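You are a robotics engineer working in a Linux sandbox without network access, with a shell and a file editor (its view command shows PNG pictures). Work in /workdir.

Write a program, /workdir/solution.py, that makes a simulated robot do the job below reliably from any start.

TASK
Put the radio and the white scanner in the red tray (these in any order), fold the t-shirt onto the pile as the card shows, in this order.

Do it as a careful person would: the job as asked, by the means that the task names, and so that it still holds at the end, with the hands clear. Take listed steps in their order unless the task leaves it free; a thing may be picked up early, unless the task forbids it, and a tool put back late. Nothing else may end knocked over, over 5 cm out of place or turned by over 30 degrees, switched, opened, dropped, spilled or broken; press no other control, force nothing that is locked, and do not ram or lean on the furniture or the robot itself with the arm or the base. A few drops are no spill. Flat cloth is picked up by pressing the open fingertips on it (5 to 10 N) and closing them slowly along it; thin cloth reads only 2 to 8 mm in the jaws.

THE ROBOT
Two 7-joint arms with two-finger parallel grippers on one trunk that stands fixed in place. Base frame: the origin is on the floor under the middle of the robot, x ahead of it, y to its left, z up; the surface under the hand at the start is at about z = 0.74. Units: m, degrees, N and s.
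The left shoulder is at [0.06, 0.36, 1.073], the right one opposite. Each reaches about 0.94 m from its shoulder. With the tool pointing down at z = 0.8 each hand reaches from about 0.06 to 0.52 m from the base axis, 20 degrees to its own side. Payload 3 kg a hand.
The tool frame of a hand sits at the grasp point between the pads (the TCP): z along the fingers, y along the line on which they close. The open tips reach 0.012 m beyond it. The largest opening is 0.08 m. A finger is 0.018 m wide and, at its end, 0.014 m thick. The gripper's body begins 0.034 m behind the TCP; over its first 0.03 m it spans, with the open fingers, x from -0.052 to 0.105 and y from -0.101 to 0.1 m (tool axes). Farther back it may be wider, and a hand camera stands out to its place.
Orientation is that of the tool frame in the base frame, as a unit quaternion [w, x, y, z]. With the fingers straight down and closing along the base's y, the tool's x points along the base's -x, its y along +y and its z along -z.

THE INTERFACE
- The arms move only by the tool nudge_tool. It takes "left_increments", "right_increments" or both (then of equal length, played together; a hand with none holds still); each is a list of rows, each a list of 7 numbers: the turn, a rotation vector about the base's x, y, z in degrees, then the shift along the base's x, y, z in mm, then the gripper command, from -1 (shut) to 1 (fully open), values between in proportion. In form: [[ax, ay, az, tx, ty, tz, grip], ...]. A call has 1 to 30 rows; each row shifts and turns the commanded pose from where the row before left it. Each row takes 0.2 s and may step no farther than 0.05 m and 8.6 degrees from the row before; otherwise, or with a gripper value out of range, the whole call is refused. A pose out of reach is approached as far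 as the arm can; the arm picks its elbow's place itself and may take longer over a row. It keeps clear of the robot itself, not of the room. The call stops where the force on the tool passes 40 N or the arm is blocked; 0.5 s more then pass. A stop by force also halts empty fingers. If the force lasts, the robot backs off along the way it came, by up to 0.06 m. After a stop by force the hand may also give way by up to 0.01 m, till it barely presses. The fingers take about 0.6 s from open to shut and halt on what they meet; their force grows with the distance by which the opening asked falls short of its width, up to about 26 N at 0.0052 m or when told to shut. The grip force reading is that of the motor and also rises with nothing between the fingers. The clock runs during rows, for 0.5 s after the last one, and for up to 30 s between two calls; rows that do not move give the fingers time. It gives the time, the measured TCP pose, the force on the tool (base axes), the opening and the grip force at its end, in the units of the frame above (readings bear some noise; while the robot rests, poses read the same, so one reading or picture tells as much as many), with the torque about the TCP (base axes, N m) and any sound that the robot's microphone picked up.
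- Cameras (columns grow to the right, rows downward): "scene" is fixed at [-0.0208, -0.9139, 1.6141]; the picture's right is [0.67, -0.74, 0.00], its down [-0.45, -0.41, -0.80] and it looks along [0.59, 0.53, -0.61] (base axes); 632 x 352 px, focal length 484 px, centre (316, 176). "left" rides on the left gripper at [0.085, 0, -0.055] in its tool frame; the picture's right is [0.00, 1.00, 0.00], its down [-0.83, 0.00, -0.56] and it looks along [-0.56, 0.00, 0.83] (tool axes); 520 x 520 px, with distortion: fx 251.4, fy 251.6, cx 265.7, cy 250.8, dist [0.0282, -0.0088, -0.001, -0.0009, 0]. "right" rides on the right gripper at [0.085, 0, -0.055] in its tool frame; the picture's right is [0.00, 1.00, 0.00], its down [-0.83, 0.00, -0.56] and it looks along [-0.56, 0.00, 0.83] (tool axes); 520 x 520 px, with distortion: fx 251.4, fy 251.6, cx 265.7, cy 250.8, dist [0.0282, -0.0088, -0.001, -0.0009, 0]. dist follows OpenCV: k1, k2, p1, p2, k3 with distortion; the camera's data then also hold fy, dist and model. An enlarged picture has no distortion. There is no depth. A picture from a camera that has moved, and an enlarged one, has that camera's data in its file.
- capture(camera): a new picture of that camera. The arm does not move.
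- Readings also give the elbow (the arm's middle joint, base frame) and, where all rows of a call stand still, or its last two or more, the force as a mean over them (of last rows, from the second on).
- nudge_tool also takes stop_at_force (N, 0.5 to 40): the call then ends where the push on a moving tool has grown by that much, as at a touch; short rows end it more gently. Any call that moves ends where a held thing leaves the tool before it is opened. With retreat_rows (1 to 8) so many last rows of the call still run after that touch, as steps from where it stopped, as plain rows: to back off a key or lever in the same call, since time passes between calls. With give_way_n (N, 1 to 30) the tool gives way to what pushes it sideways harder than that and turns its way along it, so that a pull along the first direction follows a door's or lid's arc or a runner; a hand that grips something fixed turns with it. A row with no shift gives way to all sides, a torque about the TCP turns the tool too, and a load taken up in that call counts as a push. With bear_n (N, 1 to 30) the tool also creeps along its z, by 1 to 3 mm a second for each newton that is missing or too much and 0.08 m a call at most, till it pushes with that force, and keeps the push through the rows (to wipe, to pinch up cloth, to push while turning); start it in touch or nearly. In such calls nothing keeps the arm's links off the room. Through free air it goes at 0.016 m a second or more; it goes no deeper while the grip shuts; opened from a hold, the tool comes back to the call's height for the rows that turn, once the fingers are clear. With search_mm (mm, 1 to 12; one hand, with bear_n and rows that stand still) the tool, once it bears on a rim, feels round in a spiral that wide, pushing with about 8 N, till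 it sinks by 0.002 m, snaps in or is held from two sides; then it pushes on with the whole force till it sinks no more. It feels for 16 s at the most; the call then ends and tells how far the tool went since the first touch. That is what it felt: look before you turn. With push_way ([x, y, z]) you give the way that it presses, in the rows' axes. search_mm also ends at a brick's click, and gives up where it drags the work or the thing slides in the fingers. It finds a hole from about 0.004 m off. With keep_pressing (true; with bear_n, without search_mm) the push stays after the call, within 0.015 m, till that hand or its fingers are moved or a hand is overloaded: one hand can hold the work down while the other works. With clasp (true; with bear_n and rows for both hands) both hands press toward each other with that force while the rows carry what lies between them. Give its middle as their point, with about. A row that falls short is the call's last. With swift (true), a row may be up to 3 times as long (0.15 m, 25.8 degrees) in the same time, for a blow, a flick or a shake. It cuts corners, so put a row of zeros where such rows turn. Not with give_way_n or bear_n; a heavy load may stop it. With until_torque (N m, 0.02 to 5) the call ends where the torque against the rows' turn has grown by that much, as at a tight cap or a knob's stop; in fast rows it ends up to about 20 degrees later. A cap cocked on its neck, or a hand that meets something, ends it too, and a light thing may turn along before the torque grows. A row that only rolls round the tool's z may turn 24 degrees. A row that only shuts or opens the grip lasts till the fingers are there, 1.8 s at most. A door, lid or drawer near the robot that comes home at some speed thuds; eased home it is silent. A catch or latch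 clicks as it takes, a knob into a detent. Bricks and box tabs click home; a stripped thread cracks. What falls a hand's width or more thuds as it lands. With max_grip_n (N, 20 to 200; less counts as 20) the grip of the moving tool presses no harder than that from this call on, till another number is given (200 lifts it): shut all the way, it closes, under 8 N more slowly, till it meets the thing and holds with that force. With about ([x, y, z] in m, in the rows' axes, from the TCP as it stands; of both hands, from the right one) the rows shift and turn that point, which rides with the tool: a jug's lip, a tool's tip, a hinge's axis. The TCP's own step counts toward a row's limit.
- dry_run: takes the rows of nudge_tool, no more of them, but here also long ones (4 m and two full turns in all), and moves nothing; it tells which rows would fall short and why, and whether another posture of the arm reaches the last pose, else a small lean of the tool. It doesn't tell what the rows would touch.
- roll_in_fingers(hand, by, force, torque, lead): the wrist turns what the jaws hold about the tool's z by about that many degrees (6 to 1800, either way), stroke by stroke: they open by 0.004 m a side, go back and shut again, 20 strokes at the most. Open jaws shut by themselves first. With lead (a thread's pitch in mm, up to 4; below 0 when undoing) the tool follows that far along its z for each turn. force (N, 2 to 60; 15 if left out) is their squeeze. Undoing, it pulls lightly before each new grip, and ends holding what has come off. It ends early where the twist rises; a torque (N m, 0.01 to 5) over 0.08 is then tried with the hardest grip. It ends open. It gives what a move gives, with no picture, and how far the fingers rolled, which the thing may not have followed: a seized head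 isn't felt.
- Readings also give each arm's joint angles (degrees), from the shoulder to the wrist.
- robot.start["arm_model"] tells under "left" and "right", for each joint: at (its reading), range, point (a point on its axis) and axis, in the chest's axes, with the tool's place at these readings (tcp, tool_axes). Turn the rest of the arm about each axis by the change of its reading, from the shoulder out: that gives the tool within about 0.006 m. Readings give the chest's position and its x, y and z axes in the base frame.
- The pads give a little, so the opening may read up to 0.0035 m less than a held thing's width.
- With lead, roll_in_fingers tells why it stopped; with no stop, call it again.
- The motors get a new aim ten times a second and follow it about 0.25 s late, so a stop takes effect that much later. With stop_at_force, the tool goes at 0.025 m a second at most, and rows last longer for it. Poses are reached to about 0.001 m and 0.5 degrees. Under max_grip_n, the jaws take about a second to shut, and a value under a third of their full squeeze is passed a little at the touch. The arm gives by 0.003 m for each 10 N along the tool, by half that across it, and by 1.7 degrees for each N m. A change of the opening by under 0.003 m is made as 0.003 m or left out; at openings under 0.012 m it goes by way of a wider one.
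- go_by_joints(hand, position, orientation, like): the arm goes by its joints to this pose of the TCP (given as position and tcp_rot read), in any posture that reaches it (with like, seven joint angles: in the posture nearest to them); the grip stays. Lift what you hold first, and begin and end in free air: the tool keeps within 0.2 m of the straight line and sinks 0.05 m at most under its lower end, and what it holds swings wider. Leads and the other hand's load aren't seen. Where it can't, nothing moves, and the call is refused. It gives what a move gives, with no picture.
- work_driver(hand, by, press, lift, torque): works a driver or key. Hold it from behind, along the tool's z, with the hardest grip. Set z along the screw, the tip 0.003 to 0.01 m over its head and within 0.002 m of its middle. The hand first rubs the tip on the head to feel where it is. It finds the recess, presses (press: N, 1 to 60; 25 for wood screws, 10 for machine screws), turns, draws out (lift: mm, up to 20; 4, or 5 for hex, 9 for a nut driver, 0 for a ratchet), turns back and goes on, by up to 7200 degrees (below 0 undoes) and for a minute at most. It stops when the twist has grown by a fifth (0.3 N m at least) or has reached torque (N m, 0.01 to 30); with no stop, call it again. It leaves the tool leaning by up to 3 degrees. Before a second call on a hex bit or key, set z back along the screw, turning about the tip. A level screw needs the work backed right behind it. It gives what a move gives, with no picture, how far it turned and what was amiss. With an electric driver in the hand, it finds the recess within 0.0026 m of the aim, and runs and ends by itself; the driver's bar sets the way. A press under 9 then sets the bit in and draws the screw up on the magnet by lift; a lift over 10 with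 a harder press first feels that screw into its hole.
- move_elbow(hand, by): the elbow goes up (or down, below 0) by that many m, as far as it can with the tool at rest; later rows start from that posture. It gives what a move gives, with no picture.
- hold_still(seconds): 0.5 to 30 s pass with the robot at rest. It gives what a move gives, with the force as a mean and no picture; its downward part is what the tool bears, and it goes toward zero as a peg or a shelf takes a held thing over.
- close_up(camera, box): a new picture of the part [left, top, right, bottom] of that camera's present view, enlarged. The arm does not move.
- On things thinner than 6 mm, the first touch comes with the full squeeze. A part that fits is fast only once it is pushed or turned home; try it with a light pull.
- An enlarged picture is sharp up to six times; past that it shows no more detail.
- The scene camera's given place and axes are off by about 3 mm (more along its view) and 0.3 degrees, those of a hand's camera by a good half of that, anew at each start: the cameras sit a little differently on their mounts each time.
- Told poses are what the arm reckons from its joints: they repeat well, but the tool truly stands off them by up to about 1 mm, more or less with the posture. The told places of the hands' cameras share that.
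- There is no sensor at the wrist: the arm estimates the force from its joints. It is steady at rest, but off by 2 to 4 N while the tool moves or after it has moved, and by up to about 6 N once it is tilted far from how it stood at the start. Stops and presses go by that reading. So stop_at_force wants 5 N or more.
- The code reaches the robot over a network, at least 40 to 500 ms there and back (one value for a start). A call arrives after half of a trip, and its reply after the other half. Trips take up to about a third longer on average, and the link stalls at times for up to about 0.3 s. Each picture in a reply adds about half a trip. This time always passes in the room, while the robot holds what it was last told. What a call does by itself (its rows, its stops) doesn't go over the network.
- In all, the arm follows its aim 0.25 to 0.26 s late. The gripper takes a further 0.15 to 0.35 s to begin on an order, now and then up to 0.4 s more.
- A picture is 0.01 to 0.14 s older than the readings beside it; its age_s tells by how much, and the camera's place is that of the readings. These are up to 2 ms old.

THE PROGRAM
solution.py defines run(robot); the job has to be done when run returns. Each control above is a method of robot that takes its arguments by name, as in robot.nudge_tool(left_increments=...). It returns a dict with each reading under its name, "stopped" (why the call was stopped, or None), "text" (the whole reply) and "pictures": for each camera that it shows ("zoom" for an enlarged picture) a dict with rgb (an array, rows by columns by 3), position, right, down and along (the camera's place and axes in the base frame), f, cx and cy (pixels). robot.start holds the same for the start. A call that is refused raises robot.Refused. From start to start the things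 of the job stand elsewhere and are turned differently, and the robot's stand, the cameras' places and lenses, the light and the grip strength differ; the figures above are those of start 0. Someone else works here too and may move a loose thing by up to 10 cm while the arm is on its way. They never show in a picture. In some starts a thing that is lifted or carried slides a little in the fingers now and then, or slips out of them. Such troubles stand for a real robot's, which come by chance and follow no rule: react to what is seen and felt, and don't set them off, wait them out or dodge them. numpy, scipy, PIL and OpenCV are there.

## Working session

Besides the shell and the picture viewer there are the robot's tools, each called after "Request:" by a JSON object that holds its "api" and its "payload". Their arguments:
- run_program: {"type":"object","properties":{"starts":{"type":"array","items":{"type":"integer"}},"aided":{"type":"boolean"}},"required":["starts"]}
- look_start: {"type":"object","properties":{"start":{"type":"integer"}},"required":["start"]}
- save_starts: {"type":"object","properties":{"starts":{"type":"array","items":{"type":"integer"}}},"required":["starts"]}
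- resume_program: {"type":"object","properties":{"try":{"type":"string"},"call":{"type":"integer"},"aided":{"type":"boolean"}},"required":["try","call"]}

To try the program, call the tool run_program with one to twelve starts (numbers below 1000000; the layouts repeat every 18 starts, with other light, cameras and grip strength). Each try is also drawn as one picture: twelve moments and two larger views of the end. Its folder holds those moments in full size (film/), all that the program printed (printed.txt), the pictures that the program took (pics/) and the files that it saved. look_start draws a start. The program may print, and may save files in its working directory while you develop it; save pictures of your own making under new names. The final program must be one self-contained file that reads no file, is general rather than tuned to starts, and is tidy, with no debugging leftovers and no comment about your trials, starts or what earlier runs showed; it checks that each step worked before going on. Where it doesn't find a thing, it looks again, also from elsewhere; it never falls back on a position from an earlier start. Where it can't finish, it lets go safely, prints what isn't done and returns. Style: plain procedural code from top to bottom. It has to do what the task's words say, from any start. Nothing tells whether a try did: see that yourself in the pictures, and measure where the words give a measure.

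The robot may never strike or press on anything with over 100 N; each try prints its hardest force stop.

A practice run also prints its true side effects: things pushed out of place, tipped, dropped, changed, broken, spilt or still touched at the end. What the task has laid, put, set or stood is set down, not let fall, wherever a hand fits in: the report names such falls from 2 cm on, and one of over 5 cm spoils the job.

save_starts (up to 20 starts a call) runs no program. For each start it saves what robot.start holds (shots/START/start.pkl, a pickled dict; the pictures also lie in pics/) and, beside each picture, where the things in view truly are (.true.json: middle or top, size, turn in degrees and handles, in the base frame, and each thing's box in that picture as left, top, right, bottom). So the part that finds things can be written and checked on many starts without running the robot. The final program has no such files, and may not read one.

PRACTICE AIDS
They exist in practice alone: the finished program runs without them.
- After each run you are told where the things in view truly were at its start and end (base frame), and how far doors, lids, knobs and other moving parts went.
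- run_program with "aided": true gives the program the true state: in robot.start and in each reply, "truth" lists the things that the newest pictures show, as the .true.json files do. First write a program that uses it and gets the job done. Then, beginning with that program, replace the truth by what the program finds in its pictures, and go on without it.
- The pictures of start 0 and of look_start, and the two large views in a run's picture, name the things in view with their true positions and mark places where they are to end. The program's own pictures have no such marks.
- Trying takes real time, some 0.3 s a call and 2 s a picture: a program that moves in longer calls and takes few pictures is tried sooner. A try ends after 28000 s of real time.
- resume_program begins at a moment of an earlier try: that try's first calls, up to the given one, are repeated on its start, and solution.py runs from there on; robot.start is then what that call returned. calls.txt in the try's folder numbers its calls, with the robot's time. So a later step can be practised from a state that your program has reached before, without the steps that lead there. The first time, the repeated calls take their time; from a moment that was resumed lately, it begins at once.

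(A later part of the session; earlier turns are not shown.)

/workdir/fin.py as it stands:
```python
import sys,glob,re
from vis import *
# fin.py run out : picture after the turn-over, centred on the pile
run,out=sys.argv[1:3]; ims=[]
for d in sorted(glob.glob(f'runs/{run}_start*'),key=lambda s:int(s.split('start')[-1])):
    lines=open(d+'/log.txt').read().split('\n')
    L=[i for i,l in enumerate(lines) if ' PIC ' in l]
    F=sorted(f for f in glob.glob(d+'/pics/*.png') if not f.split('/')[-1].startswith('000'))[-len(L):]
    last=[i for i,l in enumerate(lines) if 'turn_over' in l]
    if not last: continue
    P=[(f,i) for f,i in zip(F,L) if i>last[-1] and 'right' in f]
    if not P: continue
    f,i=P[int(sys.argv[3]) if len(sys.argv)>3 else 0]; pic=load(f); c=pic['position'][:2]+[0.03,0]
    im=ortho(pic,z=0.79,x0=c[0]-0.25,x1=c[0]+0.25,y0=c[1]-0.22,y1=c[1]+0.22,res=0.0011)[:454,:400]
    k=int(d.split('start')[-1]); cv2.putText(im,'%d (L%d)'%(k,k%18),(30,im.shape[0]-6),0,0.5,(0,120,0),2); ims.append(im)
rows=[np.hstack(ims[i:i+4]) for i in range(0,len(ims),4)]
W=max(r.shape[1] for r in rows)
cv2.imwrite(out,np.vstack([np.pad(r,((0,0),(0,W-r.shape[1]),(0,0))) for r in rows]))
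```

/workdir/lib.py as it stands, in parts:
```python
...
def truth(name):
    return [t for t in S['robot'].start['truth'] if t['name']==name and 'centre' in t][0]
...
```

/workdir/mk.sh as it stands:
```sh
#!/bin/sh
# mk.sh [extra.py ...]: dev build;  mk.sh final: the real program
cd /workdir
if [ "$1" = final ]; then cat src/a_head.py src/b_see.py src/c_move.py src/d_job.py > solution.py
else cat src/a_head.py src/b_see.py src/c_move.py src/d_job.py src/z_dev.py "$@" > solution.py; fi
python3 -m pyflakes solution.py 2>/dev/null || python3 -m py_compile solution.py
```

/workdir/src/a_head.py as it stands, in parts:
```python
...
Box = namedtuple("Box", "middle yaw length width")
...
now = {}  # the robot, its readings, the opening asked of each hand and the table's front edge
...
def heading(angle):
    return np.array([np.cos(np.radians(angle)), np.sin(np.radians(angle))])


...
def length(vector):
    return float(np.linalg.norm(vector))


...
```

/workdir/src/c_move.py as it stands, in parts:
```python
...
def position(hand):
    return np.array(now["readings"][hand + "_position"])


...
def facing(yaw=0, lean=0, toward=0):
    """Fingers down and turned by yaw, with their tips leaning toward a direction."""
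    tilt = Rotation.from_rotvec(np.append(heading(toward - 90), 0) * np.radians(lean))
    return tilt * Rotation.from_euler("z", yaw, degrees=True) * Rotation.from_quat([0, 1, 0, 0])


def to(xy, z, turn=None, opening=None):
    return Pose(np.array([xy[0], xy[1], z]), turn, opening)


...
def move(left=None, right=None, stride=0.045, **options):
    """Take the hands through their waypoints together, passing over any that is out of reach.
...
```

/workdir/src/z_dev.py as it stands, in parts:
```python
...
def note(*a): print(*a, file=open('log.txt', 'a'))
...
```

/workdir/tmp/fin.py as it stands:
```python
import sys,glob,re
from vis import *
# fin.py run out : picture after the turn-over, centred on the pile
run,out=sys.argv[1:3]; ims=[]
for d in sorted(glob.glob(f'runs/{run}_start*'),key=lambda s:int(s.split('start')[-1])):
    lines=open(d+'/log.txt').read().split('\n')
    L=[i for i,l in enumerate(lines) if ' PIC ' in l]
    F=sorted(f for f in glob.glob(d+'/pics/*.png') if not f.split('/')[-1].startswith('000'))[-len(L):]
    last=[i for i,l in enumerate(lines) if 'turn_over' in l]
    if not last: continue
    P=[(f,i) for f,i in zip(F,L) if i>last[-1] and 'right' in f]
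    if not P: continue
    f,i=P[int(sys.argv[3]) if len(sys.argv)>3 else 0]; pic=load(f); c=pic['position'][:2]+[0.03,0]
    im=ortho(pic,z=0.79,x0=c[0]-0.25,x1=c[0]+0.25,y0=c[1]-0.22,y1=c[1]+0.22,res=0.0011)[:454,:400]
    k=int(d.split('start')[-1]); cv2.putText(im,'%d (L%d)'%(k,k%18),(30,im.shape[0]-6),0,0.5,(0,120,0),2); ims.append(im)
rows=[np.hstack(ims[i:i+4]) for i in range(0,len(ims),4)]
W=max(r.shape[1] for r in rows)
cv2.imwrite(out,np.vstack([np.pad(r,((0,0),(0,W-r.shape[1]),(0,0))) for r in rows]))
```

Request:
{"api": "run_program", "payload": {"starts": [324,325,326,327,328,330,331,333,334,337,338,340], "aided": true}}

```text
start 324: the program ran to its end; ended at 318 s after 128 calls; force stops 0; side effects: none; picture: runs/024_start324/film.png
truly, at the start (base frame, m): radio middle [0.536, 0.11, 0.753], turned 100.0 degrees; red tray top [0.52, 0.37, 0.744], turned -90.0 degrees; white scanner middle [0.646, 0.198, 0.751], turned 91.0 degrees; blue t-shirt middle [0.598, -0.207, 0.762], its own corners (two of the hem, then the upper outer ends) [[0.565, -0.283, 0.743], [0.381, -0.166, 0.742], [0.73, 0.066, 0.748], [0.513, -0.348, 0.741]], the middle of its top edge [0.802, -0.24, 0.742], 37% lying open; red tray middle [0.52, 0.37, 0.755], turned -90.0 degrees
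truly, at the end (base frame, m): radio middle [0.573, 0.37, 0.757], turned 90.0 degrees; red tray top [0.52, 0.37, 0.744], turned -90.0 degrees; white scanner middle [0.459, 0.372, 0.755], turned 90.0 degrees; blue t-shirt middle [0.477, -0.621, 0.794], its own corners (two of the hem, then the upper outer ends) [[0.627, -0.544, 0.791], [0.606, -0.763, 0.794], [0.567, -0.725, 0.802], [0.563, -0.523, 0.811]], the middle of its top edge [0.656, -0.612, 0.781], 30% lying open; folded blue t-shirt middle [0.501, -0.622, 0.769], turned -90.0 degrees; folded blue t-shirt middle [0.517, -0.628, 0.749], turned -92.0 degrees; red tray middle [0.52, 0.37, 0.755], turned -90.0 degrees

start 325: the program ran to its end; ended at 312 s after 136 calls; force stops 0; side effects: none; picture: runs/024_start325/film.png
truly, at the start (base frame, m): radio middle [0.487, 0.168, 0.753], turned -1.0 degrees; red tray top [0.52, 0.37, 0.744], turned -90.0 degrees; white scanner middle [0.767, 0.151, 0.751], turned 19.0 degrees; blue t-shirt middle [0.506, -0.213, 0.762], its own corners (two of the hem, then the upper outer ends) [[0.475, -0.29, 0.743], [0.289, -0.177, 0.742], [0.633, 0.063, 0.748], [0.424, -0.356, 0.741]], the middle of its top edge [0.712, -0.242, 0.742], 37% lying open; red tray middle [0.52, 0.37, 0.755], turned -90.0 degrees
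truly, at the end (base frame, m): radio middle [0.462, 0.366, 0.757], turned -90.0 degrees; red tray top [0.52, 0.37, 0.744], turned -90.0 degrees; white scanner middle [0.576, 0.369, 0.755], turned -89.0 degrees; blue t-shirt middle [0.494, -0.561, 0.793], its own corners (two of the hem, then the upper outer ends) [[0.646, -0.48, 0.785], [0.658, -0.647, 0.782], [0.591, -0.656, 0.805], [0.548, -0.46, 0.794]], the middle of its top edge [0.656, -0.532, 0.784], 27% lying open; folded blue t-shirt middle [0.523, -0.556, 0.769], turned -85.0 degrees; folded blue t-shirt middle [0.536, -0.553, 0.749], turned -87.0 degrees; red tray middle [0.52, 0.37, 0.755], turned -90.0 degrees

start 326: the program ran to its end; ended at 309 s after 142 calls; force stops 0; side effects: none; picture: runs/024_start326/film.png
truly, at the start (base frame, m): radio middle [0.3, 0.021, 0.753], turned -95.0 degrees; red tray top [0.47, 0.22, 0.744], turned -90.0 degrees; white scanner middle [0.396, -0.018, 0.751], turned -47.0 degrees; blue t-shirt middle [0.565, -0.345, 0.762], its own corners (two of the hem, then the upper outer ends) [[0.54, -0.424, 0.743], [0.345, -0.327, 0.742], [0.668, -0.06, 0.748], [0.495, -0.494, 0.741]], the middle of its top edge [0.772, -0.357, 0.742], 37% lying open; red tray middle [0.47, 0.22, 0.755], turned -90.0 degrees
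truly, at the end (base frame, m): radio middle [0.413, 0.213, 0.757], turned -89.0 degrees; red tray top [0.47, 0.22, 0.744], turned -90.0 degrees; white scanner middle [0.525, 0.22, 0.755], turned -91.0 degrees; blue t-shirt middle [0.415, -0.741, 0.792], its own corners (two of the hem, then the upper outer ends) [[0.586, -0.652, 0.784], [0.574, -0.841, 0.784], [0.504, -0.817, 0.786], [0.474, -0.65, 0.788]], the middle of its top edge [0.588, -0.725, 0.781], 28% lying open; folded blue t-shirt middle [0.445, -0.742, 0.769], turned -89.0 degrees; folded blue t-shirt middle [0.459, -0.745, 0.749], turned -90.0 degrees

start 327: the program ran to its end; ended at 331 s after 140 calls; force stops 0; side effects: none; picture: runs/024_start327/film.png
truly, at the start (base frame, m): radio middle [0.556, -0.043, 0.753], turned -142.0 degrees; red tray top [0.67, 0.27, 0.744], turned -90.0 degrees; white scanner middle [0.706, 0.061, 0.751], turned -19.0 degrees; blue t-shirt middle [0.701, -0.306, 0.762], its own corners (two of the hem, then the upper outer ends) [[0.668, -0.382, 0.743], [0.484, -0.265, 0.742], [0.834, -0.033, 0.748], [0.615, -0.447, 0.741]], the middle of its top edge [0.905, -0.34, 0.742], 37% lying open; red tray middle [0.67, 0.27, 0.755], turned -90.0 degrees
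truly, at the end (base frame, m): radio middle [0.612, 0.266, 0.757], turned -90.0 degrees; red tray top [0.67, 0.27, 0.744], turned -90.0 degrees; white scanner middle [0.727, 0.271, 0.755], turned -90.0 degrees; blue t-shirt middle [0.63, -0.678, 0.792], its own corners (two of the hem, then the upper outer ends) [[0.737, -0.552, 0.789], [0.769, -0.801, 0.782], [0.746, -0.76, 0.788], [0.696, -0.569, 0.795]], the middle of its top edge [0.815, -0.641, 0.781], 30% lying open; folded blue t-shirt middle [0.655, -0.676, 0.769], turned -82.0 degrees; folded blue t-shirt middle [0.671, -0.67, 0.749], turned -84.0 degrees

start 328: the program ran to its end; ended at 327 s after 160 calls; force stops 0; side effects: none; picture: runs/024_start328/film.png
truly, at the start (base frame, m): radio middle [0.388, 0.159, 0.753], turned 179.0 degrees; red tray top [0.47, 0.42, 0.744], turned -90.0 degrees; white scanner middle [0.626, 0.248, 0.751], turned -118.0 degrees; blue t-shirt middle [0.581, -0.14, 0.762], its own corners (two of the hem, then the upper outer ends) [[0.559, -0.22, 0.743], [0.36, -0.129, 0.742], [0.675, 0.149, 0.748], [0.516, -0.291, 0.741]], the middle of its top edge [0.788, -0.145, 0.742], 37% lying open; red tray middle [0.47, 0.42, 0.755], turned -90.0 degrees
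truly, at the end (base frame, m): radio middle [0.412, 0.421, 0.757], turned 90.0 degrees; red tray top [0.47, 0.42, 0.744], turned -90.0 degrees; white scanner middle [0.525, 0.423, 0.755], turned -90.0 degrees; blue t-shirt middle [0.394, -0.511, 0.792], its own corners (two of the hem, then the upper outer ends) [[0.54, -0.421, 0.784], [0.567, -0.657, 0.779], [0.48, -0.6, 0.793], [0.46, -0.405, 0.804]], the middle of its top edge [0.563, -0.489, 0.781], 29% lying open; folded blue t-shirt middle [0.43, -0.511, 0.769], turned -88.0 degrees; folded blue t-shirt middle [0.444, -0.512, 0.749], turned -89.0 degrees; red tray middle [0.47, 0.42, 0.755], turned -90.0 degrees

start 330: the program ran to its end; ended at 174 s after 93 calls; force stops 3, the hardest at 51 N; side effects: none; picture: runs/024_start330/film.png
truly, at the start (base frame, m): radio middle [0.431, 0.11, 0.753], turned 81.0 degrees; red tray top [0.47, 0.37, 0.744], turned -90.0 degrees; white scanner middle [0.606, 0.232, 0.751], turned 73.0 degrees; blue t-shirt middle [0.487, -0.194, 0.762], its own corners (two of the hem, then the upper outer ends) [[0.457, -0.272, 0.743], [0.268, -0.163, 0.742], [0.608, 0.084, 0.748], [0.408, -0.338, 0.741]], the middle of its top edge [0.693, -0.219, 0.742], 37% lying open; red tray middle [0.47, 0.37, 0.755], turned -90.0 degrees
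truly, at the end (base frame, m): radio middle [0.41, 0.37, 0.757], turned 90.0 degrees; red tray top [0.47, 0.37, 0.744], turned -90.0 degrees; white scanner middle [0.524, 0.366, 0.755], turned 90.0 degrees; blue t-shirt middle [0.57, -0.107, 0.749], its own corners (two of the hem, then the upper outer ends) [[0.556, 0.233, 0.76], [0.606, 0.249, 0.755], [0.65, -0.323, 0.761], [0.488, -0.304, 0.765]], the middle of its top edge [0.576, -0.394, 0.742], 52% lying open; folded blue t-shirt middle [0.441, -0.567, 0.769], turned -92.0 degrees; folded blue t-shirt middle [0.458, -0.567, 0.749], turned -95.0 degrees; red tray middle [0.47, 0.37, 0.755], turned -90.0 degrees
Not done: the t-shirt folded on its pile (the hem cannot be pinched).

start 331: the program ran to its end; ended at 320 s after 140 calls; force stops 0; side effects: none; picture: runs/024_start331/film.png
truly, at the start (base frame, m): radio middle [0.361, 0.122, 0.753], turned -20.0 degrees; red tray top [0.52, 0.37, 0.744], turned -90.0 degrees; white scanner middle [0.706, 0.235, 0.751], turned 152.0 degrees; blue t-shirt middle [0.585, -0.193, 0.762], its own corners (two of the hem, then the upper outer ends) [[0.547, -0.267, 0.742], [0.372, -0.136, 0.742], [0.738, 0.069, 0.748], [0.49, -0.327, 0.741]], the middle of its top edge [0.787, -0.242, 0.742], 37% lying open; red tray middle [0.52, 0.37, 0.755], turned -90.0 degrees
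truly, at the end (base frame, m): radio middle [0.464, 0.37, 0.757], turned -89.0 degrees; red tray top [0.52, 0.37, 0.744], turned -90.0 degrees; white scanner middle [0.577, 0.373, 0.755], turned 90.0 degrees; blue t-shirt middle [0.485, -0.571, 0.792], its own corners (two of the hem, then the upper outer ends) [[0.606, -0.507, 0.794], [0.605, -0.672, 0.788], [0.574, -0.66, 0.808], [0.572, -0.498, 0.799]], the middle of its top edge [0.665, -0.578, 0.781], 28% lying open; folded blue t-shirt middle [0.513, -0.566, 0.769], turned -92.0 degrees; folded blue t-shirt middle [0.529, -0.574, 0.749], turned -93.0 degrees; red tray middle [0.52, 0.37, 0.755], turned -90.0 degrees

start 333: the program ran to its end; ended at 327 s after 127 calls; force stops 0; side effects: none; picture: runs/024_start333/film.png
truly, at the start (base frame, m): radio middle [0.328, 0.083, 0.753], turned 75.0 degrees; red tray top [0.47, 0.37, 0.744], turned -90.0 degrees; white scanner middle [0.434, 0.077, 0.751], turned 115.0 degrees; blue t-shirt middle [0.489, -0.215, 0.762], its own corners (two of the hem, then the upper outer ends) [[0.457, -0.292, 0.743], [0.272, -0.177, 0.742], [0.618, 0.06, 0.748], [0.406, -0.357, 0.741]], the middle of its top edge [0.694, -0.246, 0.742], 37% lying open; red tray middle [0.47, 0.37, 0.755], turned -90.0 degrees
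truly, at the end (base frame, m): radio middle [0.41, 0.37, 0.757], turned 90.0 degrees; red tray top [0.47, 0.37, 0.744], turned -90.0 degrees; white scanner middle [0.523, 0.372, 0.755], turned 90.0 degrees; blue t-shirt middle [0.433, -0.625, 0.792], its own corners (two of the hem, then the upper outer ends) [[0.54, -0.56, 0.785], [0.571, -0.698, 0.782], [0.528, -0.697, 0.805], [0.496, -0.525, 0.796]], the middle of its top edge [0.616, -0.598, 0.781], 29% lying open; folded blue t-shirt middle [0.458, -0.625, 0.769], turned -82.0 degrees; folded blue t-shirt middle [0.47, -0.618, 0.749], turned -83.0 degrees; red tray middle [0.47, 0.37, 0.755], turned -90.0 degrees

start 334: the program ran to its end; ended at 351 s after 142 calls; force stops 0; side effects: none; picture: runs/024_start334/film.png
truly, at the start (base frame, m): radio middle [0.434, 0.099, 0.753], turned -116.0 degrees; red tray top [0.52, 0.37, 0.744], turned -90.0 degrees; white scanner middle [0.591, 0.206, 0.751], turned 76.0 degrees; blue t-shirt middle [0.547, -0.195, 0.762], its own corners (two of the hem, then the upper outer ends) [[0.516, -0.272, 0.743], [0.329, -0.161, 0.742], [0.671, 0.082, 0.748], [0.466, -0.339, 0.741]], the middle of its top edge [0.752, -0.222, 0.742], 37% lying open; red tray middle [0.52, 0.37, 0.755], turned -90.0 degrees
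truly, at the end (base frame, m): radio middle [0.461, 0.36, 0.757], turned -90.0 degrees; red tray top [0.52, 0.37, 0.744], turned -90.0 degrees; white scanner middle [0.576, 0.37, 0.755], turned 90.0 degrees; blue t-shirt middle [0.472, -0.541, 0.79], its own corners (two of the hem, then the upper outer ends) [[0.614, -0.46, 0.782], [0.587, -0.688, 0.784], [0.559, -0.643, 0.79], [0.568, -0.456, 0.79]], the middle of its top edge [0.661, -0.567, 0.781], 31% lying open; folded blue t-shirt middle [0.506, -0.537, 0.769], turned -96.0 degrees; folded blue t-shirt middle [0.526, -0.553, 0.749], turned -98.0 degrees; red tray middle [0.52, 0.37, 0.755], turned -90.0 degrees

start 337: the program ran to its end; ended at 315 s after 129 calls; force stops 0; side effects: none; picture: runs/024_start337/film.png
truly, at the start (base frame, m): radio middle [0.402, 0.133, 0.753], turned -73.0 degrees; red tray top [0.57, 0.37, 0.744], turned -90.0 degrees; white scanner middle [0.737, 0.193, 0.751], turned -39.0 degrees; blue t-shirt middle [0.626, -0.174, 0.762], its own corners (two of the hem, then the upper outer ends) [[0.595, -0.251, 0.743], [0.409, -0.137, 0.742], [0.754, 0.101, 0.748], [0.544, -0.317, 0.741]], the middle of its top edge [0.831, -0.204, 0.742], 37% lying open; red tray middle [0.57, 0.37, 0.755], turned -90.0 degrees
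truly, at the end (base frame, m): radio middle [0.513, 0.361, 0.757], turned -90.0 degrees; red tray top [0.57, 0.37, 0.744], turned -90.0 degrees; white scanner middle [0.624, 0.368, 0.755], turned -89.0 degrees; blue t-shirt middle [0.515, -0.577, 0.793], its own corners (two of the hem, then the upper outer ends) [[0.664, -0.53, 0.798], [0.616, -0.697, 0.786], [0.593, -0.686, 0.799], [0.606, -0.497, 0.807]], the middle of its top edge [0.698, -0.598, 0.781], 29% lying open; folded blue t-shirt middle [0.539, -0.578, 0.769], turned -98.0 degrees; folded blue t-shirt middle [0.554, -0.586, 0.749], turned -101.0 degrees; red tray middle [0.57, 0.37, 0.755], turned -90.0 degrees

start 338: the program ran to its end; ended at 307 s after 142 calls; force stops 0; side effects: none; picture: runs/024_start338/film.png
truly, at the start (base frame, m): radio middle [0.384, 0.106, 0.753], turned 24.0 degrees; red tray top [0.47, 0.37, 0.744], turned -90.0 degrees; white scanner middle [0.628, 0.19, 0.751], turned 46.0 degrees; blue t-shirt middle [0.527, -0.193, 0.762], its own corners (two of the hem, then the upper outer ends) [[0.492, -0.268, 0.743], [0.312, -0.144, 0.742], [0.671, 0.074, 0.748], [0.437, -0.331, 0.741]], the middle of its top edge [0.731, -0.235, 0.742], 37% lying open; red tray middle [0.47, 0.37, 0.755], turned -90.0 degrees
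truly, at the end (base frame, m): radio middle [0.41, 0.364, 0.757], turned -89.0 degrees; red tray top [0.47, 0.37, 0.744], turned -90.0 degrees; white scanner middle [0.524, 0.368, 0.755], turned 90.0 degrees; blue t-shirt middle [0.426, -0.53, 0.793], its own corners (two of the hem, then the upper outer ends) [[0.553, -0.479, 0.792], [0.569, -0.645, 0.786], [0.512, -0.621, 0.798], [0.508, -0.451, 0.797]], the middle of its top edge [0.594, -0.515, 0.781], 28% lying open; folded blue t-shirt middle [0.454, -0.533, 0.769], turned -91.0 degrees; folded blue t-shirt middle [0.469, -0.538, 0.749], turned -92.0 degrees; red tray middle [0.47, 0.37, 0.755], turned -90.0 degrees

start 340: the program ran to its end; ended at 341 s after 145 calls; force stops 0; side effects: none; picture: runs/024_start340/film.png
truly, at the start (base frame, m): radio middle [0.327, 0.173, 0.753], turned 33.0 degrees; red tray top [0.47, 0.37, 0.744], turned -90.0 degrees; white scanner middle [0.56, 0.154, 0.751], turned -111.0 degrees; blue t-shirt middle [0.464, -0.185, 0.762], its own corners (two of the hem, then the upper outer ends) [[0.422, -0.257, 0.743], [0.254, -0.119, 0.742], [0.628, 0.07, 0.748], [0.363, -0.315, 0.741]], the middle of its top edge [0.663, -0.243, 0.742], 37% lying open; red tray middle [0.47, 0.37, 0.755], turned -90.0 degrees
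truly, at the end (base frame, m): radio middle [0.413, 0.37, 0.757], turned 89.0 degrees; red tray top [0.47, 0.37, 0.744], turned -90.0 degrees; white scanner middle [0.527, 0.373, 0.755], turned -90.0 degrees; blue t-shirt middle [0.43, -0.638, 0.792], its own corners (two of the hem, then the upper outer ends) [[0.556, -0.545, 0.782], [0.556, -0.77, 0.785], [0.523, -0.72, 0.793], [0.514, -0.554, 0.788]], the middle of its top edge [0.612, -0.662, 0.781], 29% lying open; folded blue t-shirt middle [0.46, -0.635, 0.769], turned -92.0 degrees; folded blue t-shirt middle [0.476, -0.643, 0.749], turned -94.0 degrees; red tray middle [0.47, 0.37, 0.755], turned -90.0 degrees
```

```bash
cd /workdir; python3 met.py 024 | sed -e 's/own \[.*\]\] top/top/' | paste - - | cut -c1-220; tail -22 runs/024_start330/log.txt | cut -c1-260; for k in 324 325 326 327 328 331 333 334 337 338 340; do echo $k $(grep "fold_hem_up.*set_fingers" runs/024_start$k/log.txt | grep -o " [lr] \[\| o0.00[0-9]*" | tr -d '\n[') '|' $(grep "bulge" runs/024_start$k/log.txt | awk '{print $(NF-3),$(NF-2)}') $(grep tuck_in.*'->' runs/024_start$k/log.txt | awk '{print $NF}'); done; python3 fin.py 024 tmp/fin.png
```

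```text
324 L0 [22 58 3] hem 52/43 fold 72/73 stops 0 short 0	    corners [[-176,-139],[-186,130],[142,-136],[125,141]] neck [155,10] top 44 | pile moved [1. 2.] 0 
325 L1 [22 58 6] hem 42/59 fold 73/63 stops 0 short 0	    corners [[-180,-133],[-185,137],[122,-144],[120,122]] neck [135,12] top 46 | pile moved [ 4. -2.] 0 
326 L2 [26 66 3] hem 50/38 fold 69/71 stops 0 short 0	    corners [[-183,-140],[-185,135],[131,-118],[105,150]] neck [143,15] top 44 | pile moved [0. 0.] 0 
327 L3 [26 66 6] hem 30/67 fold 70/67 stops 1 short 0	    corners [[-170,-139],[-189,141],[153,-135],[146,134]] neck [163,12] top 46 | pile moved [0. 0.] 0 
328 L4 [22 58 3] hem 42/38 fold 70/59 stops 4 short 0	    corners [[-188,-133],[-199,134],[123,-162],[118,148]] neck [134,17] top 39 | pile moved [ 1. -4.] 0 
330 L6 [22 58 6] hem 48/568 fold - stops 4 short 0	    corners [[-10,817],[255,180],[4,185],[233,827]] neck [129,178] top 1 | pile moved [0. 0.] 0 Not done: the t-shirt folded on its pile (the hem cannot be pinched).
331 L7 [26 66 3] hem 67/35 fold 70/73 stops 1 short 0	    corners [[-180,-144],[-190,127],[144,-139],[129,122]] neck [152,-7] top 40 | pile moved [-3. -1.] 0 
333 L9 [26 66 6] hem 64/58 fold 70/67 stops 0 short 0	    corners [[-178,-133],[-188,135],[151,-132],[131,146]] neck [160,5] top 37 | pile moved [ 9. -2.] 0 
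334 L10 [22 58 3] hem 37/40 fold 73/60 stops 2 short 0	    corners [[-194,-142],[-190,136],[152,-135],[130,133]] neck [157,-14] top 36 | pile moved [-14.   2.] 0 
337 L13 [22 58 6] hem 62/46 fold 77/58 stops 0 short 1	    corners [[-186,-127],[-173,143],[148,-135],[150,123]] neck [160,2] top 45 | pile moved [-24.   3.] 2 
338 L14 [26 66 3] hem 48/61 fold 70/61 stops 1 short 0	    corners [[-177,-135],[-185,140],[137,-125],[121,147]] neck [140,20] top 38 | pile moved [0. 0.] -1 
340 L16 [26 66 6] hem 70/35 fold 74/59 stops 0 short 0	    corners [[-183,-134],[-183,139],[137,-144],[127,124]] neck [153,-22] top 43 | pile moved [-3. -3.] 0 
 72 fold_hem_up:635              t=132/429 l [0.682 0.224 0.88 ] F[2.3, 2.7, -0.1] o0.0598 r [ 0.464 -0.033  0.92 ] F[-0.3, 1.0, 0.6] o0.0568 
 73 fold_hem_up:638/pinch:405    t=133/433 l [0.682 0.225 0.763] F[2.0, 2.5, 1.5] o0.0598 
 74 fold_hem_up:638/pinch:408    t=135/452 l [0.681 0.225 0.757] F[1.0, 2.6, 6.3] o0.0568 
 75 fold_hem_up:638/set_fingers:358 t=137/473 l [0.681 0.225 0.756] F[2.8, 0.5, 4.9] o0.0048 
 76 fold_hem_up:639              t=140/502 l [0.682 0.224 0.786] F[2.8, 2.2, 0.7] o0.0048 r [0.465 0.196 0.831] F[-0.2, 0.9, -1.0] o0.0568 
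 77 fold_hem_up:641/pinch:405    t=141/514 r [0.464 0.218 0.764] F[-0.2, 0.4, 0.6] o0.0568 
 78 fold_hem_up:641/pinch:408    t=142/527 r [0.464 0.218 0.759] F[-2.3, -1.6, 11.7] o0.0564 
 79 fold_hem_up:641/set_fingers:358 t=146/562 r [0.465 0.216 0.758] F[1.4, -1.5, 7.5] o0.0027 
 80 fold_hem_up:641/set_fingers:358 t=149/587 r [0.466 0.216 0.76 ] F[0.0, 0.7, 3.0] o0.0578 
 81 fold_hem_up:641/pinch:405    t=150/599 r [0.463 0.218 0.759] F[-0.9, 0.7, 13.4] o0.0575 
 82 fold_hem_up:641/pinch:408    t=151/608 r [0.464 0.218 0.758] F[-3.5, -0.8, 13.0] o0.0575 
 83 fold_hem_up:641/set_fingers:358 t=157/661 r [0.464 0.217 0.757] F[-0.9, 1.2, 7.9] o0.0031 
 84 fold_hem_up:641/set_fingers:358 t=159/686 r [0.465 0.216 0.76 ] F[0.2, -1.9, 3.9] o0.0575 
 85 fold_hem_up:641/pinch:405    t=161/702 r [0.464 0.217 0.76 ] F[1.1, 1.6, 2.6] o0.0575 STOP stopped in row 3 (right hand): the force on the tool passed its limit at 40 N (the readings are from after the stop); the commanded pose is now the measured one
 86 let_go:428                   t=162/723 l [0.681 0.225 0.764] F[0.7, 0.8, -0.1] o0.0048 STOP stopped in row 1 (left hand): the force on the tool passed its limit at 40 N (the readings are from after the stop); the commanded pose is now the measured one
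 87 let_go:430                   t=164/739 l [0.68  0.205 0.781] F[0.0, 3.9, 1.0] o0.0728 STOP stopped in row 1 (left hand): the force on the tool passed its limit at 51 N (the readings are from after the stop); the commanded pose is now the measured one
 88 let_go:431                   t=166/759 l [0.681 0.206 0.949] F[2.9, 2.8, -0.4] o0.0799 
 89 let_go:430                   t=168/777 r [0.463 0.219 0.76 ] F[-0.3, 0.4, 0.7] o0.0796 
 90 let_go:431                   t=170/786 r [0.463 0.218 0.949] F[-0.2, 1.0, -1.2] o0.0796 
 91 side_view:863/go:365         t=174/789 r [ 0.417 -0.3    0.86 ] F[-0.6, -1.0, -1.7] o0.0796 
 92 side_view:864/capture:373    PIC right
 93                              PIC scene
324 l o0.0053 r o0.0058 l r l | (0.0215 -88.2416 (0.0100 -88.2416 True
325 l o0.0028 l l o0.0032 l l o0.0042 r o0.0063 l r l | (0.0144 -88.7526 (0.0099 -88.7526 True
326 l o0.0050 r o0.0040 l r l | (0.0217 -88.0960 (0.0184 91.9040 (0.0162 91.9040 (0.0160 91.9040 True
327 l o0.0044 r o0.0078 l r l | (0.0162 -71.6486 (0.0120 108.3514 True
328 l o0.0042 r o0.0035 r r o0.0038 l r l | (0.0212 -88.1140 (0.0117 91.8860 True
331 l o0.0070 r o0.0041 l r l | (0.0154 92.1813 (0.0084 -87.8187 True
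333 l o0.0074 r o0.0067 l r l | (0.0122 -88.0711 True
334 l o0.0040 r o0.0045 l r l | (0.0190 -87.9804 (0.0178 -87.9804 (0.0172 -87.9804 (0.0166 -87.9804 True
337 l o0.0066 r o0.0061 l r l | (0.0234 -82.7876 (0.0126 -82.7876 True
338 l o0.0083 r o0.0067 l r l | (0.0261 -88.7452 (0.0182 -88.7452 (0.0201 -88.7452 (0.0182 -88.7452 True
340 l o0.0078 r o0.0078 l r l | (0.0200 -88.0453 (0.0140 91.9547 (0.0114 -88.0453 True
```

View /workdir/tmp/fin.png

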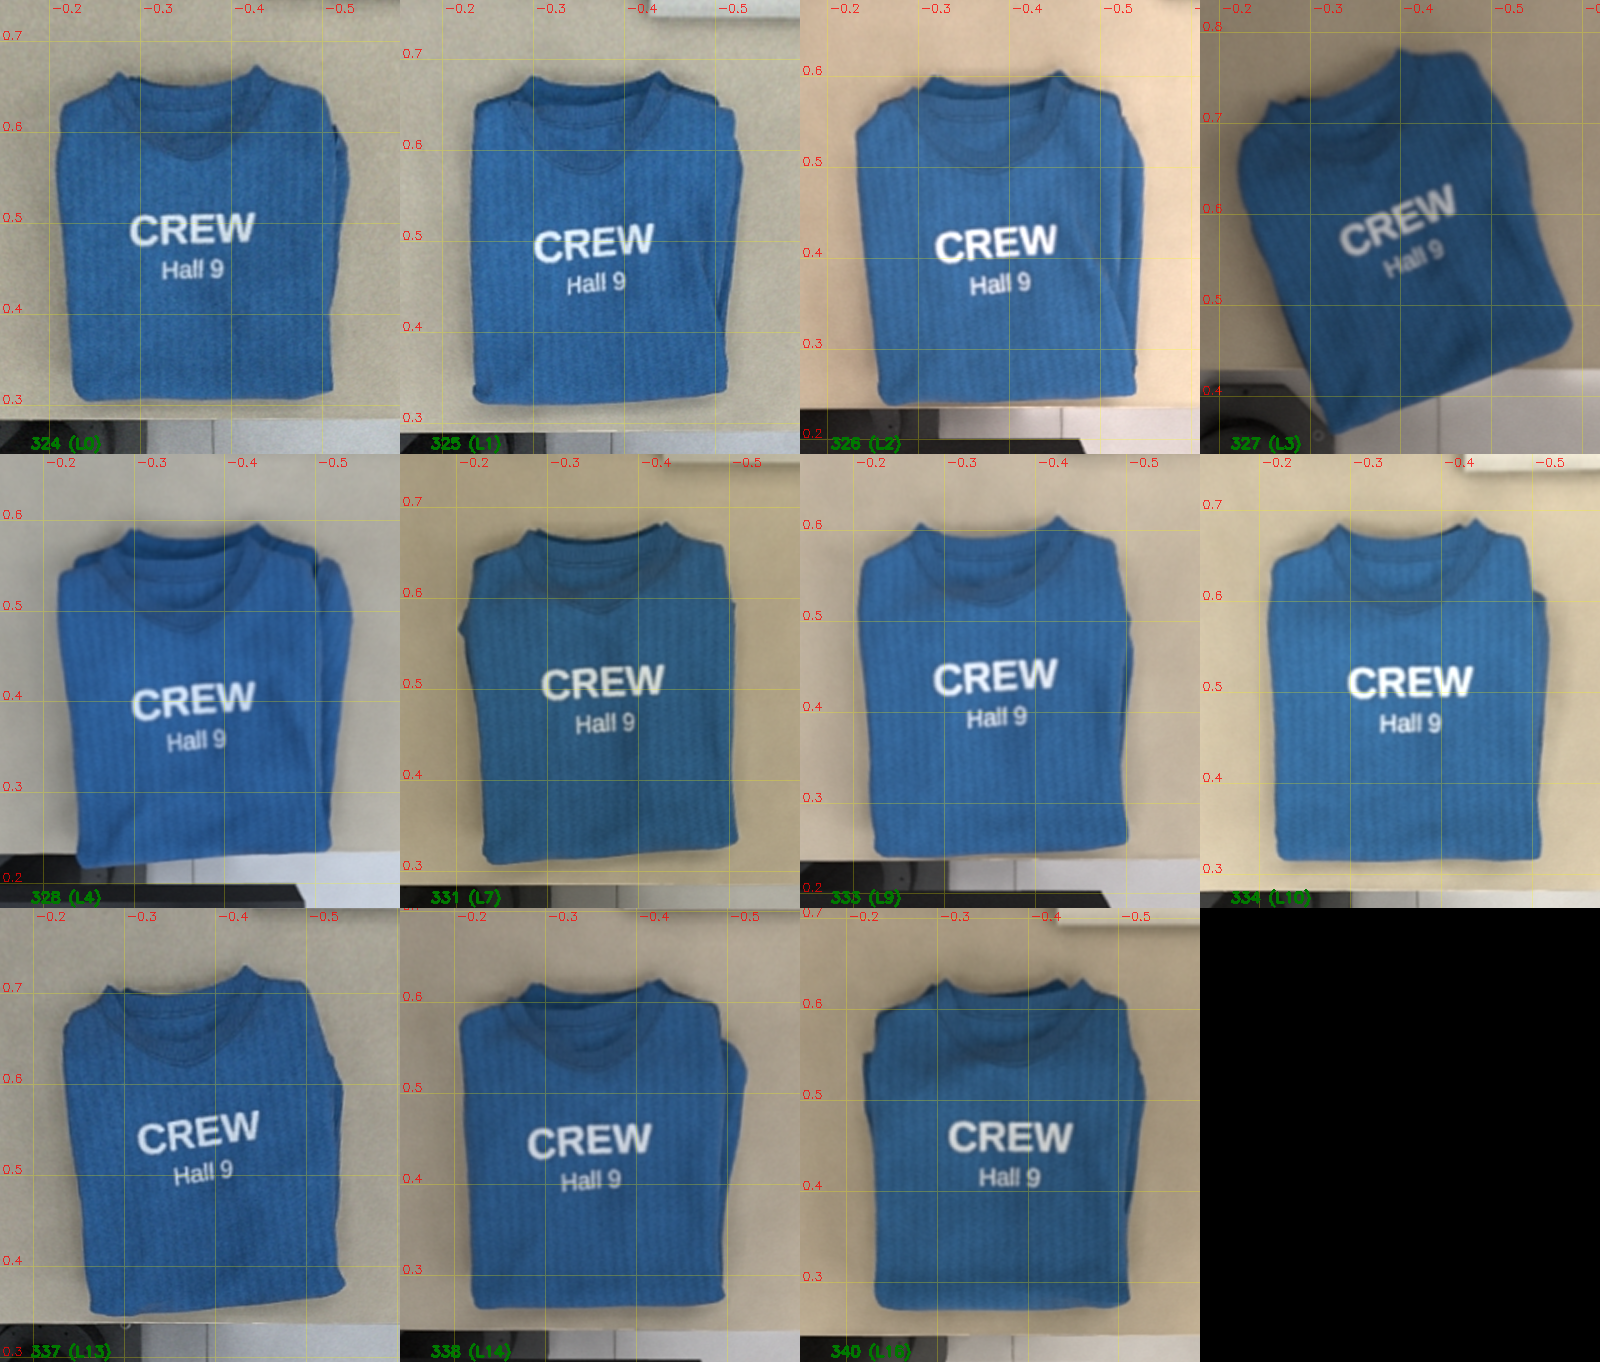

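```bash
cd /workdir && cat > hemc.py <<'E'
import sys,glob,json,re,numpy as np
# hem corners and sleeve tips across the shirt (mm, + = far/right side) at each look
for d in sorted(glob.glob(f'runs/{sys.argv[1]}_start*')):
    L=[l for l in open(d+'/log.txt') if ' PIC ' in l]
    T={n:t for n,t in map(json.loads,open(d+'/truth.txt')) if t['name']=='blue t-shirt'}
    out=d[-3:]
    for tag,nth in (('fold_hem_up',0),('look_at_shir',-1),('tuck_in',0),('tuck_in',-1)):
        c=[int(l.split()[0]) for l in L if tag in l]
        if not c or c[nth] not in T: continue
        t=T[c[nth]]; C=np.array(t['corners'])[:,:2]; O=np.array(t['own_corners']); nk=np.array(t['neck'][:2])
        far=C[np.argsort(-np.linalg.norm(C-nk,axis=1))[:2]].mean(0); u=(nk-far)/np.linalg.norm(nk-far); v=np.array([-u[1],u[0]])*(1 if 'tuck' not in tag else -1)
        out+=' | '+' '.join('%4.0f'%x for x in (O[:,:2]-far)@v*1000)+(' u%3.0f %3.0f n%3.0f'%(*((O[:2,:2]-far)@u*1000),np.linalg.norm(nk-far)*1000) if tag!='fold_hem_up' and nth==(0 if 'tuck' in tag else -1) else '')
    print(out)
E
python3 hemc.py 024; python3 hemc.py 022
```

```text
324 |  -15   45   80  -84 |   -7   61   78  -81 u315 320 n316 |  -72  156  113  -94 u310 281 n339 |  -71  145  107  -94
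325 |  -48   23   79  -86 |  -41   44   81  -78 u326 325 n292 |  -53  114  117  -84 u313 305 n317 |  -53  114  115  -84
326 |  -42   22   71  -74 |  -38   36   69  -76 u278 320 n292 |  -73  117   88  -84 u332 307 n327 |  -72  116   87  -83
327 |  -66   30   78  -78 |  -65   56   81  -78 u318 293 n318 | -102  143  107  -92 u281 276 n343 | -102  149  106  -92
328 |  -41   26   84  -85 |  -44   48   89  -84 u319 321 n303 |  -70  172  104  -92 u311 318 n329 |  -70  168  104  -92
330 |  -42   15   73  -88
331 |  -29   29   74  -81 |  -66   35   73  -84 u286 306 n312 |  -73   97   85  -81 u276 281 n337 |  -69   96   84  -77
333 |  -38   17   77  -74 |  -28   40   76  -72 u299 304 n306 |  -50   92   84  -90 u275 284 n344 |  -50   92   84  -90
334 |  -51   32   76  -82 |  -42   53   76  -77 u316 307 n310 |  -99  135   90  -97 u289 292 n351 |  -99  128   89  -97
337 |  -25   31   80  -83 |  -19   61   79  -82 u313 300 n322 |  -65  112  105  -89 u292 269 n336 |  -64  107   99  -88
338 |  -33   23   85  -82 |  -34   44   88  -78 u305 315 n307 |  -40  131  104  -69 u282 290 n322 |  -39  127  102  -68
340 |  -51   11   52  -73 |  -53   10   60  -68 u295 304 n317 | -114  116   68  -99 u268 295 n338 | -110  111   66  -98
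306 |  -52   32   81  -79 | -121   34   85  -77 u272 270 n303
307 |  -28   44   78  -84 | -112  113   80  -81 u265 251 n323
309 |  -41   27   76  -95 |  -17   41   78  -90 u310 298 n320
310 |  -53   19   80  -65 |  -48   37   88  -63 u303 312 n309
311 |  -56   24   79  -87 | -107   60   83  -85 u266 303 n307
312 |  -45   19   68  -77 |  -13   33   73  -72 u296 300 n325
314 |  -33   39   71  -87 |  -25   54   71  -85 u308 311 n313
315 |  -48   19   77  -69 |  -14   49   76  -68 u294 307 n306
316 |  -42   30   75  -79 |  -52   32   81  -77 u312 321 n305
317 |  -37   51   64  -73 |  -19   83   73  -67 u315 304 n327
318 |  -45   19   66  -86 |  -49   20   71  -76 u290 309 n303
319 |  -57   17   76  -83 |   -8   48   71  -85 u297 288 n307
```

```bash
cd /workdir; grep -n "place_beside\|find_pile\|turn_over\|sides_of" runs/024_start324/log.txt | tail -22 | cut -c1-170; sed -n '96,112p' runs/024_start324/calls.txt | cut -c1-100; nproc
```

```text
60:      find_pile() -> ([0.4952, -0.6233] -0.5291 0.3550 0.2760)
96:      sides_of() -> ((179.0598 -0.4348) (0.1303 0.7147) -0.4049)
117:      find_pile() -> ([0.4953, -0.623] -0.5470 0.3554 0.2764)
118:      place_beside(([0.4953, -0.623] -0.5470 0.3554 0.2764)) -> ([0.4953, -0.3652] 0.0000 0.3554 0.2764)
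126:      find_pile() -> ([0.4922, -0.3658] 1.7584 0.3528 0.2742)
127:      sides_of() -> ((182.0862 -0.4206) (-3.8032 0.7046) -0.8585)
128: 94 turn_over_on:701             t=231/968 l [0.434 0.115 0.9  ] F[0.8, -1.5, 1.3] o0.0502 r [ 0.675 -0.16   0.999] F[1.2, -0.1, 1.3] o0.0499 
129: 95 turn_over_on:703/pinch:405   t=233/973 l [0.435 0.115 0.765] F[1.9, -0.3, 0.9] o0.0500 
130: 96 turn_over_on:703/pinch:408   t=234/985 l [0.435 0.114 0.76 ] F[2.4, -0.9, 6.4] o0.0499 
131: 97 turn_over_on:703/set_fingers:358 t=237/1017 l [0.435 0.114 0.76 ] F[0.3, 0.2, 8.1] o0.0079 
132: 98 turn_over_on:705             t=240/1057 l [0.434 0.115 0.773] F[1.6, 0.9, -0.1] o0.0075 r [0.695 0.12  0.839] F[1.7, 0.0, 0.9] o0.0499 
133: 99 turn_over_on:707/pinch:405   t=241/1076 r [0.697 0.119 0.766] F[0.7, -1.1, 1.4] o0.0499 
134:100 turn_over_on:707/pinch:408   t=242/1092 r [0.697 0.12  0.762] F[0.6, -1.2, 7.6] o0.0502 
135:101 turn_over_on:707/set_fingers:358 t=244/1118 r [0.697 0.12  0.762] F[0.8, -1.7, 6.4] o0.0083 
136:102 turn_over_on:732             t=252/1259 l [ 0.688 -0.225  1.15 ] F[1.6, 1.9, -2.0] o0.0072 r [ 0.69  -0.494  1.145] F[2.2, 1.5, 0.6] o0.0072 
137:103 turn_over_on:734             t=254/1278 
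138:104 turn_over_on:735             t=260/1358 l [ 0.342 -0.236  0.808] F[3.1, -1.1, 3.9] o0.0072 r [ 0.346 -0.503  0.808] F[1.8, 0.2, 1.1] o0.0073 
139:105 turn_over_on:737/set_fingers:358 t=262/1385 l [ 0.342 -0.237  0.807] F[1.3, 0.0, 2.5] o0.0400 r [ 0.346 -0.503  0.808] F[1.2, -0.7, 0.9] o0.0403 
140:106 turn_over_on:737/release:419 t=264/1405 l [ 0.298 -0.193  0.937] F[1.1, -1.2, -0.8] o0.0798 r [ 0.303 -0.55   0.938] F[2.8, -0.2, 0.7] o0.0800 
96 234.1 s nudge_tool
97 236.8 s nudge_tool
98 239.6 s nudge_tool
99 241.0 s nudge_tool
100 242.2 s nudge_tool
101 244.1 s nudge_tool
102 252.4 s nudge_tool
103 254.3 s hold_still
104 260.2 s nudge_tool
105 262.4 s nudge_tool
106 264.5 s nudge_tool
107 267.5 s go_by_joints
108 270.5 s go_by_joints
109 270.8 s capture
110 274.8 s nudge_tool
111 277.6 s nudge_tool
112 279.0 s nudge_tool
2
```

```bash
cd /workdir && cat > tmp/x_hang.py <<'E'
def snap(tag):
    r = now["robot"].robot.close_up(camera="scene", box=[170, 20, 490, 290])
    for t in r.get("truth", []):
        if t["name"] == "blue t-shirt":
            mid = (position("left") + position("right")) / 2; ax = position("right") - position("left"); ax /= length(ax); n = np.cross(ax, [0, 0, -1])
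            note("SNAP", tag, *[np.round(1000 * np.array([(c - mid) @ ax, (c - mid) @ n, c[2] - mid[2]])).astype(int).tolist() for c in map(np.array, t["own_corners"] + [t["neck"]])])
def main(robot):
    now.update(robot=robot, readings=robot.start, opening={"left": 0, "right": 0})
    pile = Box(np.array([0.4922, -0.3658]), 1.7584, 0.3528, 0.2742); yaw = -0.86
    near_hold, far_hold = position("left")[:2], position("right")[:2]
    start, half = (near_hold + far_hold) / 2, length(far_hold - near_hold) / 2 + 0.003
    lay_yaw = pile.yaw
    up, ahead = heading(yaw - 90), heading(lay_yaw)
    front = pile.middle - heading(pile.yaw) * pile.length / 2
    lifted, hanging = start + 0.26 * up, front + (pile.length + 0.02) * ahead
    inward = 0
    for i, (xy, z, share, left_lean, right_lean) in enumerate((
            (start + 0.02 * up, 0.85, 0, (30, -75), (20, 60)),
            (start + 0.12 * up, 1.02, 0, (30, -75), (20, 60)),
            (lifted, 1.17, 0, (30, -75), (20, 60)),
            ((lifted + hanging) / 2, 1.17, 0.5, (42, -60), (18, 60)),
            (hanging, 1.15, 1, (55, -45), (15, 60)),
            (front + 0.27 * ahead, 1.05, 1, (45, -50), (15, 60)),
            (front + 0.13 * ahead, 0.94, 1, (30, -65), (15, 75)),
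            (front + 0.06 * ahead, 0.85, 1, (22, -90 - inward), (18, 90 + inward)),
            (front + 0.028 * ahead, 0.808, 1, (22, -90 - inward), (18, 90 + inward)))):
        across = yaw + share * (lay_yaw - 91 - yaw)
        move(stride=0.03, left=[to(xy - half * heading(across), z, facing(across, *left_lean))], right=[to(xy + half * heading(across), z, facing(across, *right_lean))])
        snap(i)
E
./mk.sh tmp/x_hang.py
```

```text
(no output)
```

Request:
{"api": "resume_program", "payload": {"try": "runs/024_start324", "call": 101, "aided": true}}

```text
start 324: the program ran to its end; ended at 263 s after 19 calls; force stops 0; side effects: cs pile was pushed out of place; cs tee is still touched; picture: runs/025_start324/film.png
truly, at the start (base frame, m): radio middle [0.536, 0.11, 0.753], turned 100.0 degrees; red tray top [0.52, 0.37, 0.744], turned -90.0 degrees; white scanner middle [0.646, 0.198, 0.751], turned 91.0 degrees; blue t-shirt middle [0.598, -0.207, 0.762], its own corners (two of the hem, then the upper outer ends) [[0.565, -0.283, 0.743], [0.381, -0.166, 0.742], [0.73, 0.066, 0.748], [0.513, -0.348, 0.741]], the middle of its top edge [0.802, -0.24, 0.742], 37% lying open; red tray middle [0.52, 0.37, 0.755], turned -90.0 degrees
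truly, at the end (base frame, m): radio middle [0.573, 0.37, 0.757], turned 90.0 degrees; red tray top [0.52, 0.37, 0.744], turned -90.0 degrees; white scanner middle [0.459, 0.372, 0.755], turned 90.0 degrees; blue t-shirt middle [0.487, -0.285, 0.811], its own corners (two of the hem, then the upper outer ends) [[0.539, -0.198, 0.748], [0.607, -0.261, 0.785], [0.557, -0.305, 0.789], [0.516, -0.176, 0.783]], the middle of its top edge [0.559, -0.2, 0.752], 17% lying open; folded blue t-shirt middle [0.498, -0.365, 0.769], turned -88.0 degrees; folded blue t-shirt middle [0.513, -0.366, 0.749], turned -90.0 degrees
```

```bash
cd /workdir && grep -v "^ *[0-9]* main" runs/025_start324/log.txt | cut -c1-200; python3 - <<'E'
import glob,cv2,numpy as np
F=sorted(glob.glob('/workdir/runs/025_start324/pics/*zoom*.png'))[-9:]
ims=[cv2.resize(cv2.imread(f),(500,422),interpolation=cv2.INTER_AREA) for f in F]
cv2.imwrite('/workdir/tmp/hang.png',np.vstack([np.hstack(ims[i:i+3]) for i in (0,3,6)]))
E
```

```text
SNAP 0 [-19, -266, -99] [70, -271, -99] [77, -183, -98] [-85, -190, -95] [0, -276, -106]
   SHORT left : row 2 (row 2: joint 6, 7 at its end (1 is at the shoulder); short by 0.03 m and 1.0 degrees) [35.8, 20.5, -21.0, 138.8, -96.0, -32.8, 118.5] [17.0, 44.5, 19.1, 87.4, -5.8, 32.6, 34.2]
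SNAP 1 [-17, -241, -136] [70, -244, -135] [75, -157, -134] [-86, -168, -132] [0, -251, -142]
   SHORT left : row 1 (row 1: joint 6, 7 at its end (1 is at the shoulder); short by 0.021 m and 1.0 degrees) [36.3, 19.5, -20.8, 138.7, -96.4, -32.2, 119.6] [15.0, 41.1, 20.0, 90.1, -4.8, 33.5, 32.8]
SNAP 2 [-17, -229, -149] [69, -229, -148] [73, -143, -146] [-88, -158, -145] [0, -238, -155]
   SHORT left : row 1 (row 1: joint 6, 7 at its end (1 is at the shoulder); short by 0.012 m and 1.0 degrees) [40.4, 19.1, -24.2, 138.3, -95.6, -33.0, 119.1] [12.7, 37.7, 20.2, 93.1, -3.2, 34.1, 33.1]
SNAP 3 [-13, -210, -162] [73, -206, -161] [71, -121, -160] [-87, -144, -159] [3, -219, -168]
   SHORT left : row 3 (row 3: joint 6, 7 at its end (1 is at the shoulder); short by 0.027 m and 5.0 degrees) [55.2, 20.2, -36.1, 132.0, -97.3, -33.1, 118.6] [5.9, 28.1, 20.1, 102.3, 3.6, 35.4, 37.3]
SNAP 4 [-14, -156, -193] [70, -134, -191] [51, -53, -189] [-97, -104, -190] [5, -159, -198]
   SHORT left : row 11 (row 11: joint 6, 7 at its end (1 is at the shoulder); short by 0.012 m and 2.0 degrees) [67.6, 36.3, -39.4, 87.6, -122.2, -32.7, 118.3] [-11.7, 2.1, 8.8, 125.7, 19.5, 45.8, 50.
SNAP 5 [-96, -18, -268] [-48, 63, -248] [-2, 32, -206] [-129, -20, -228] [-93, 3, -270]
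   SHORT left : row 4 (row 4: joint 6, 7 at its end (1 is at the shoulder); short by 0.017 m and 3.0 degrees) [66.9, 38.3, -33.6, 84.2, -128.2, -33.1, 117.6] [-15.4, -4.9, 4.5, 138.9, 22.3, 44.1, 50.0
SNAP 6 [-107, 29, -239] [-58, 105, -199] [-7, 62, -188] [-132, 18, -206] [-103, 49, -239]
   SHORT left : row 2 (row 2: joint 6, 7 at its end (1 is at the shoulder); short by 0.012 m and 2.0 degrees) [64.4, 39.1, -26.8, 83.7, -133.0, -32.6, 119.1] [-17.0, -5.9, 2.7, 145.3, 23.7, 42.2, 47.9
SNAP 7 [-113, 57, -209] [-65, 134, -169] [-14, 89, -163] [-136, 45, -180] [-110, 78, -208]
   SHORT left : row 4 (row 4: joint 6, 7 at its end (1 is at the shoulder); short by 0.008 m and 2.0 degrees) [65.0, 44.1, -20.3, 83.5, -135.3, -32.5, 118.1] [-19.5, -3.9, -1.2, 155.8, 28.4, 35.2, 39.
SNAP 8 [-133, 123, -134] [-69, 189, -98] [-27, 138, -94] [-157, 101, -100] [-131, 143, -131]
 10                              PIC scene
```

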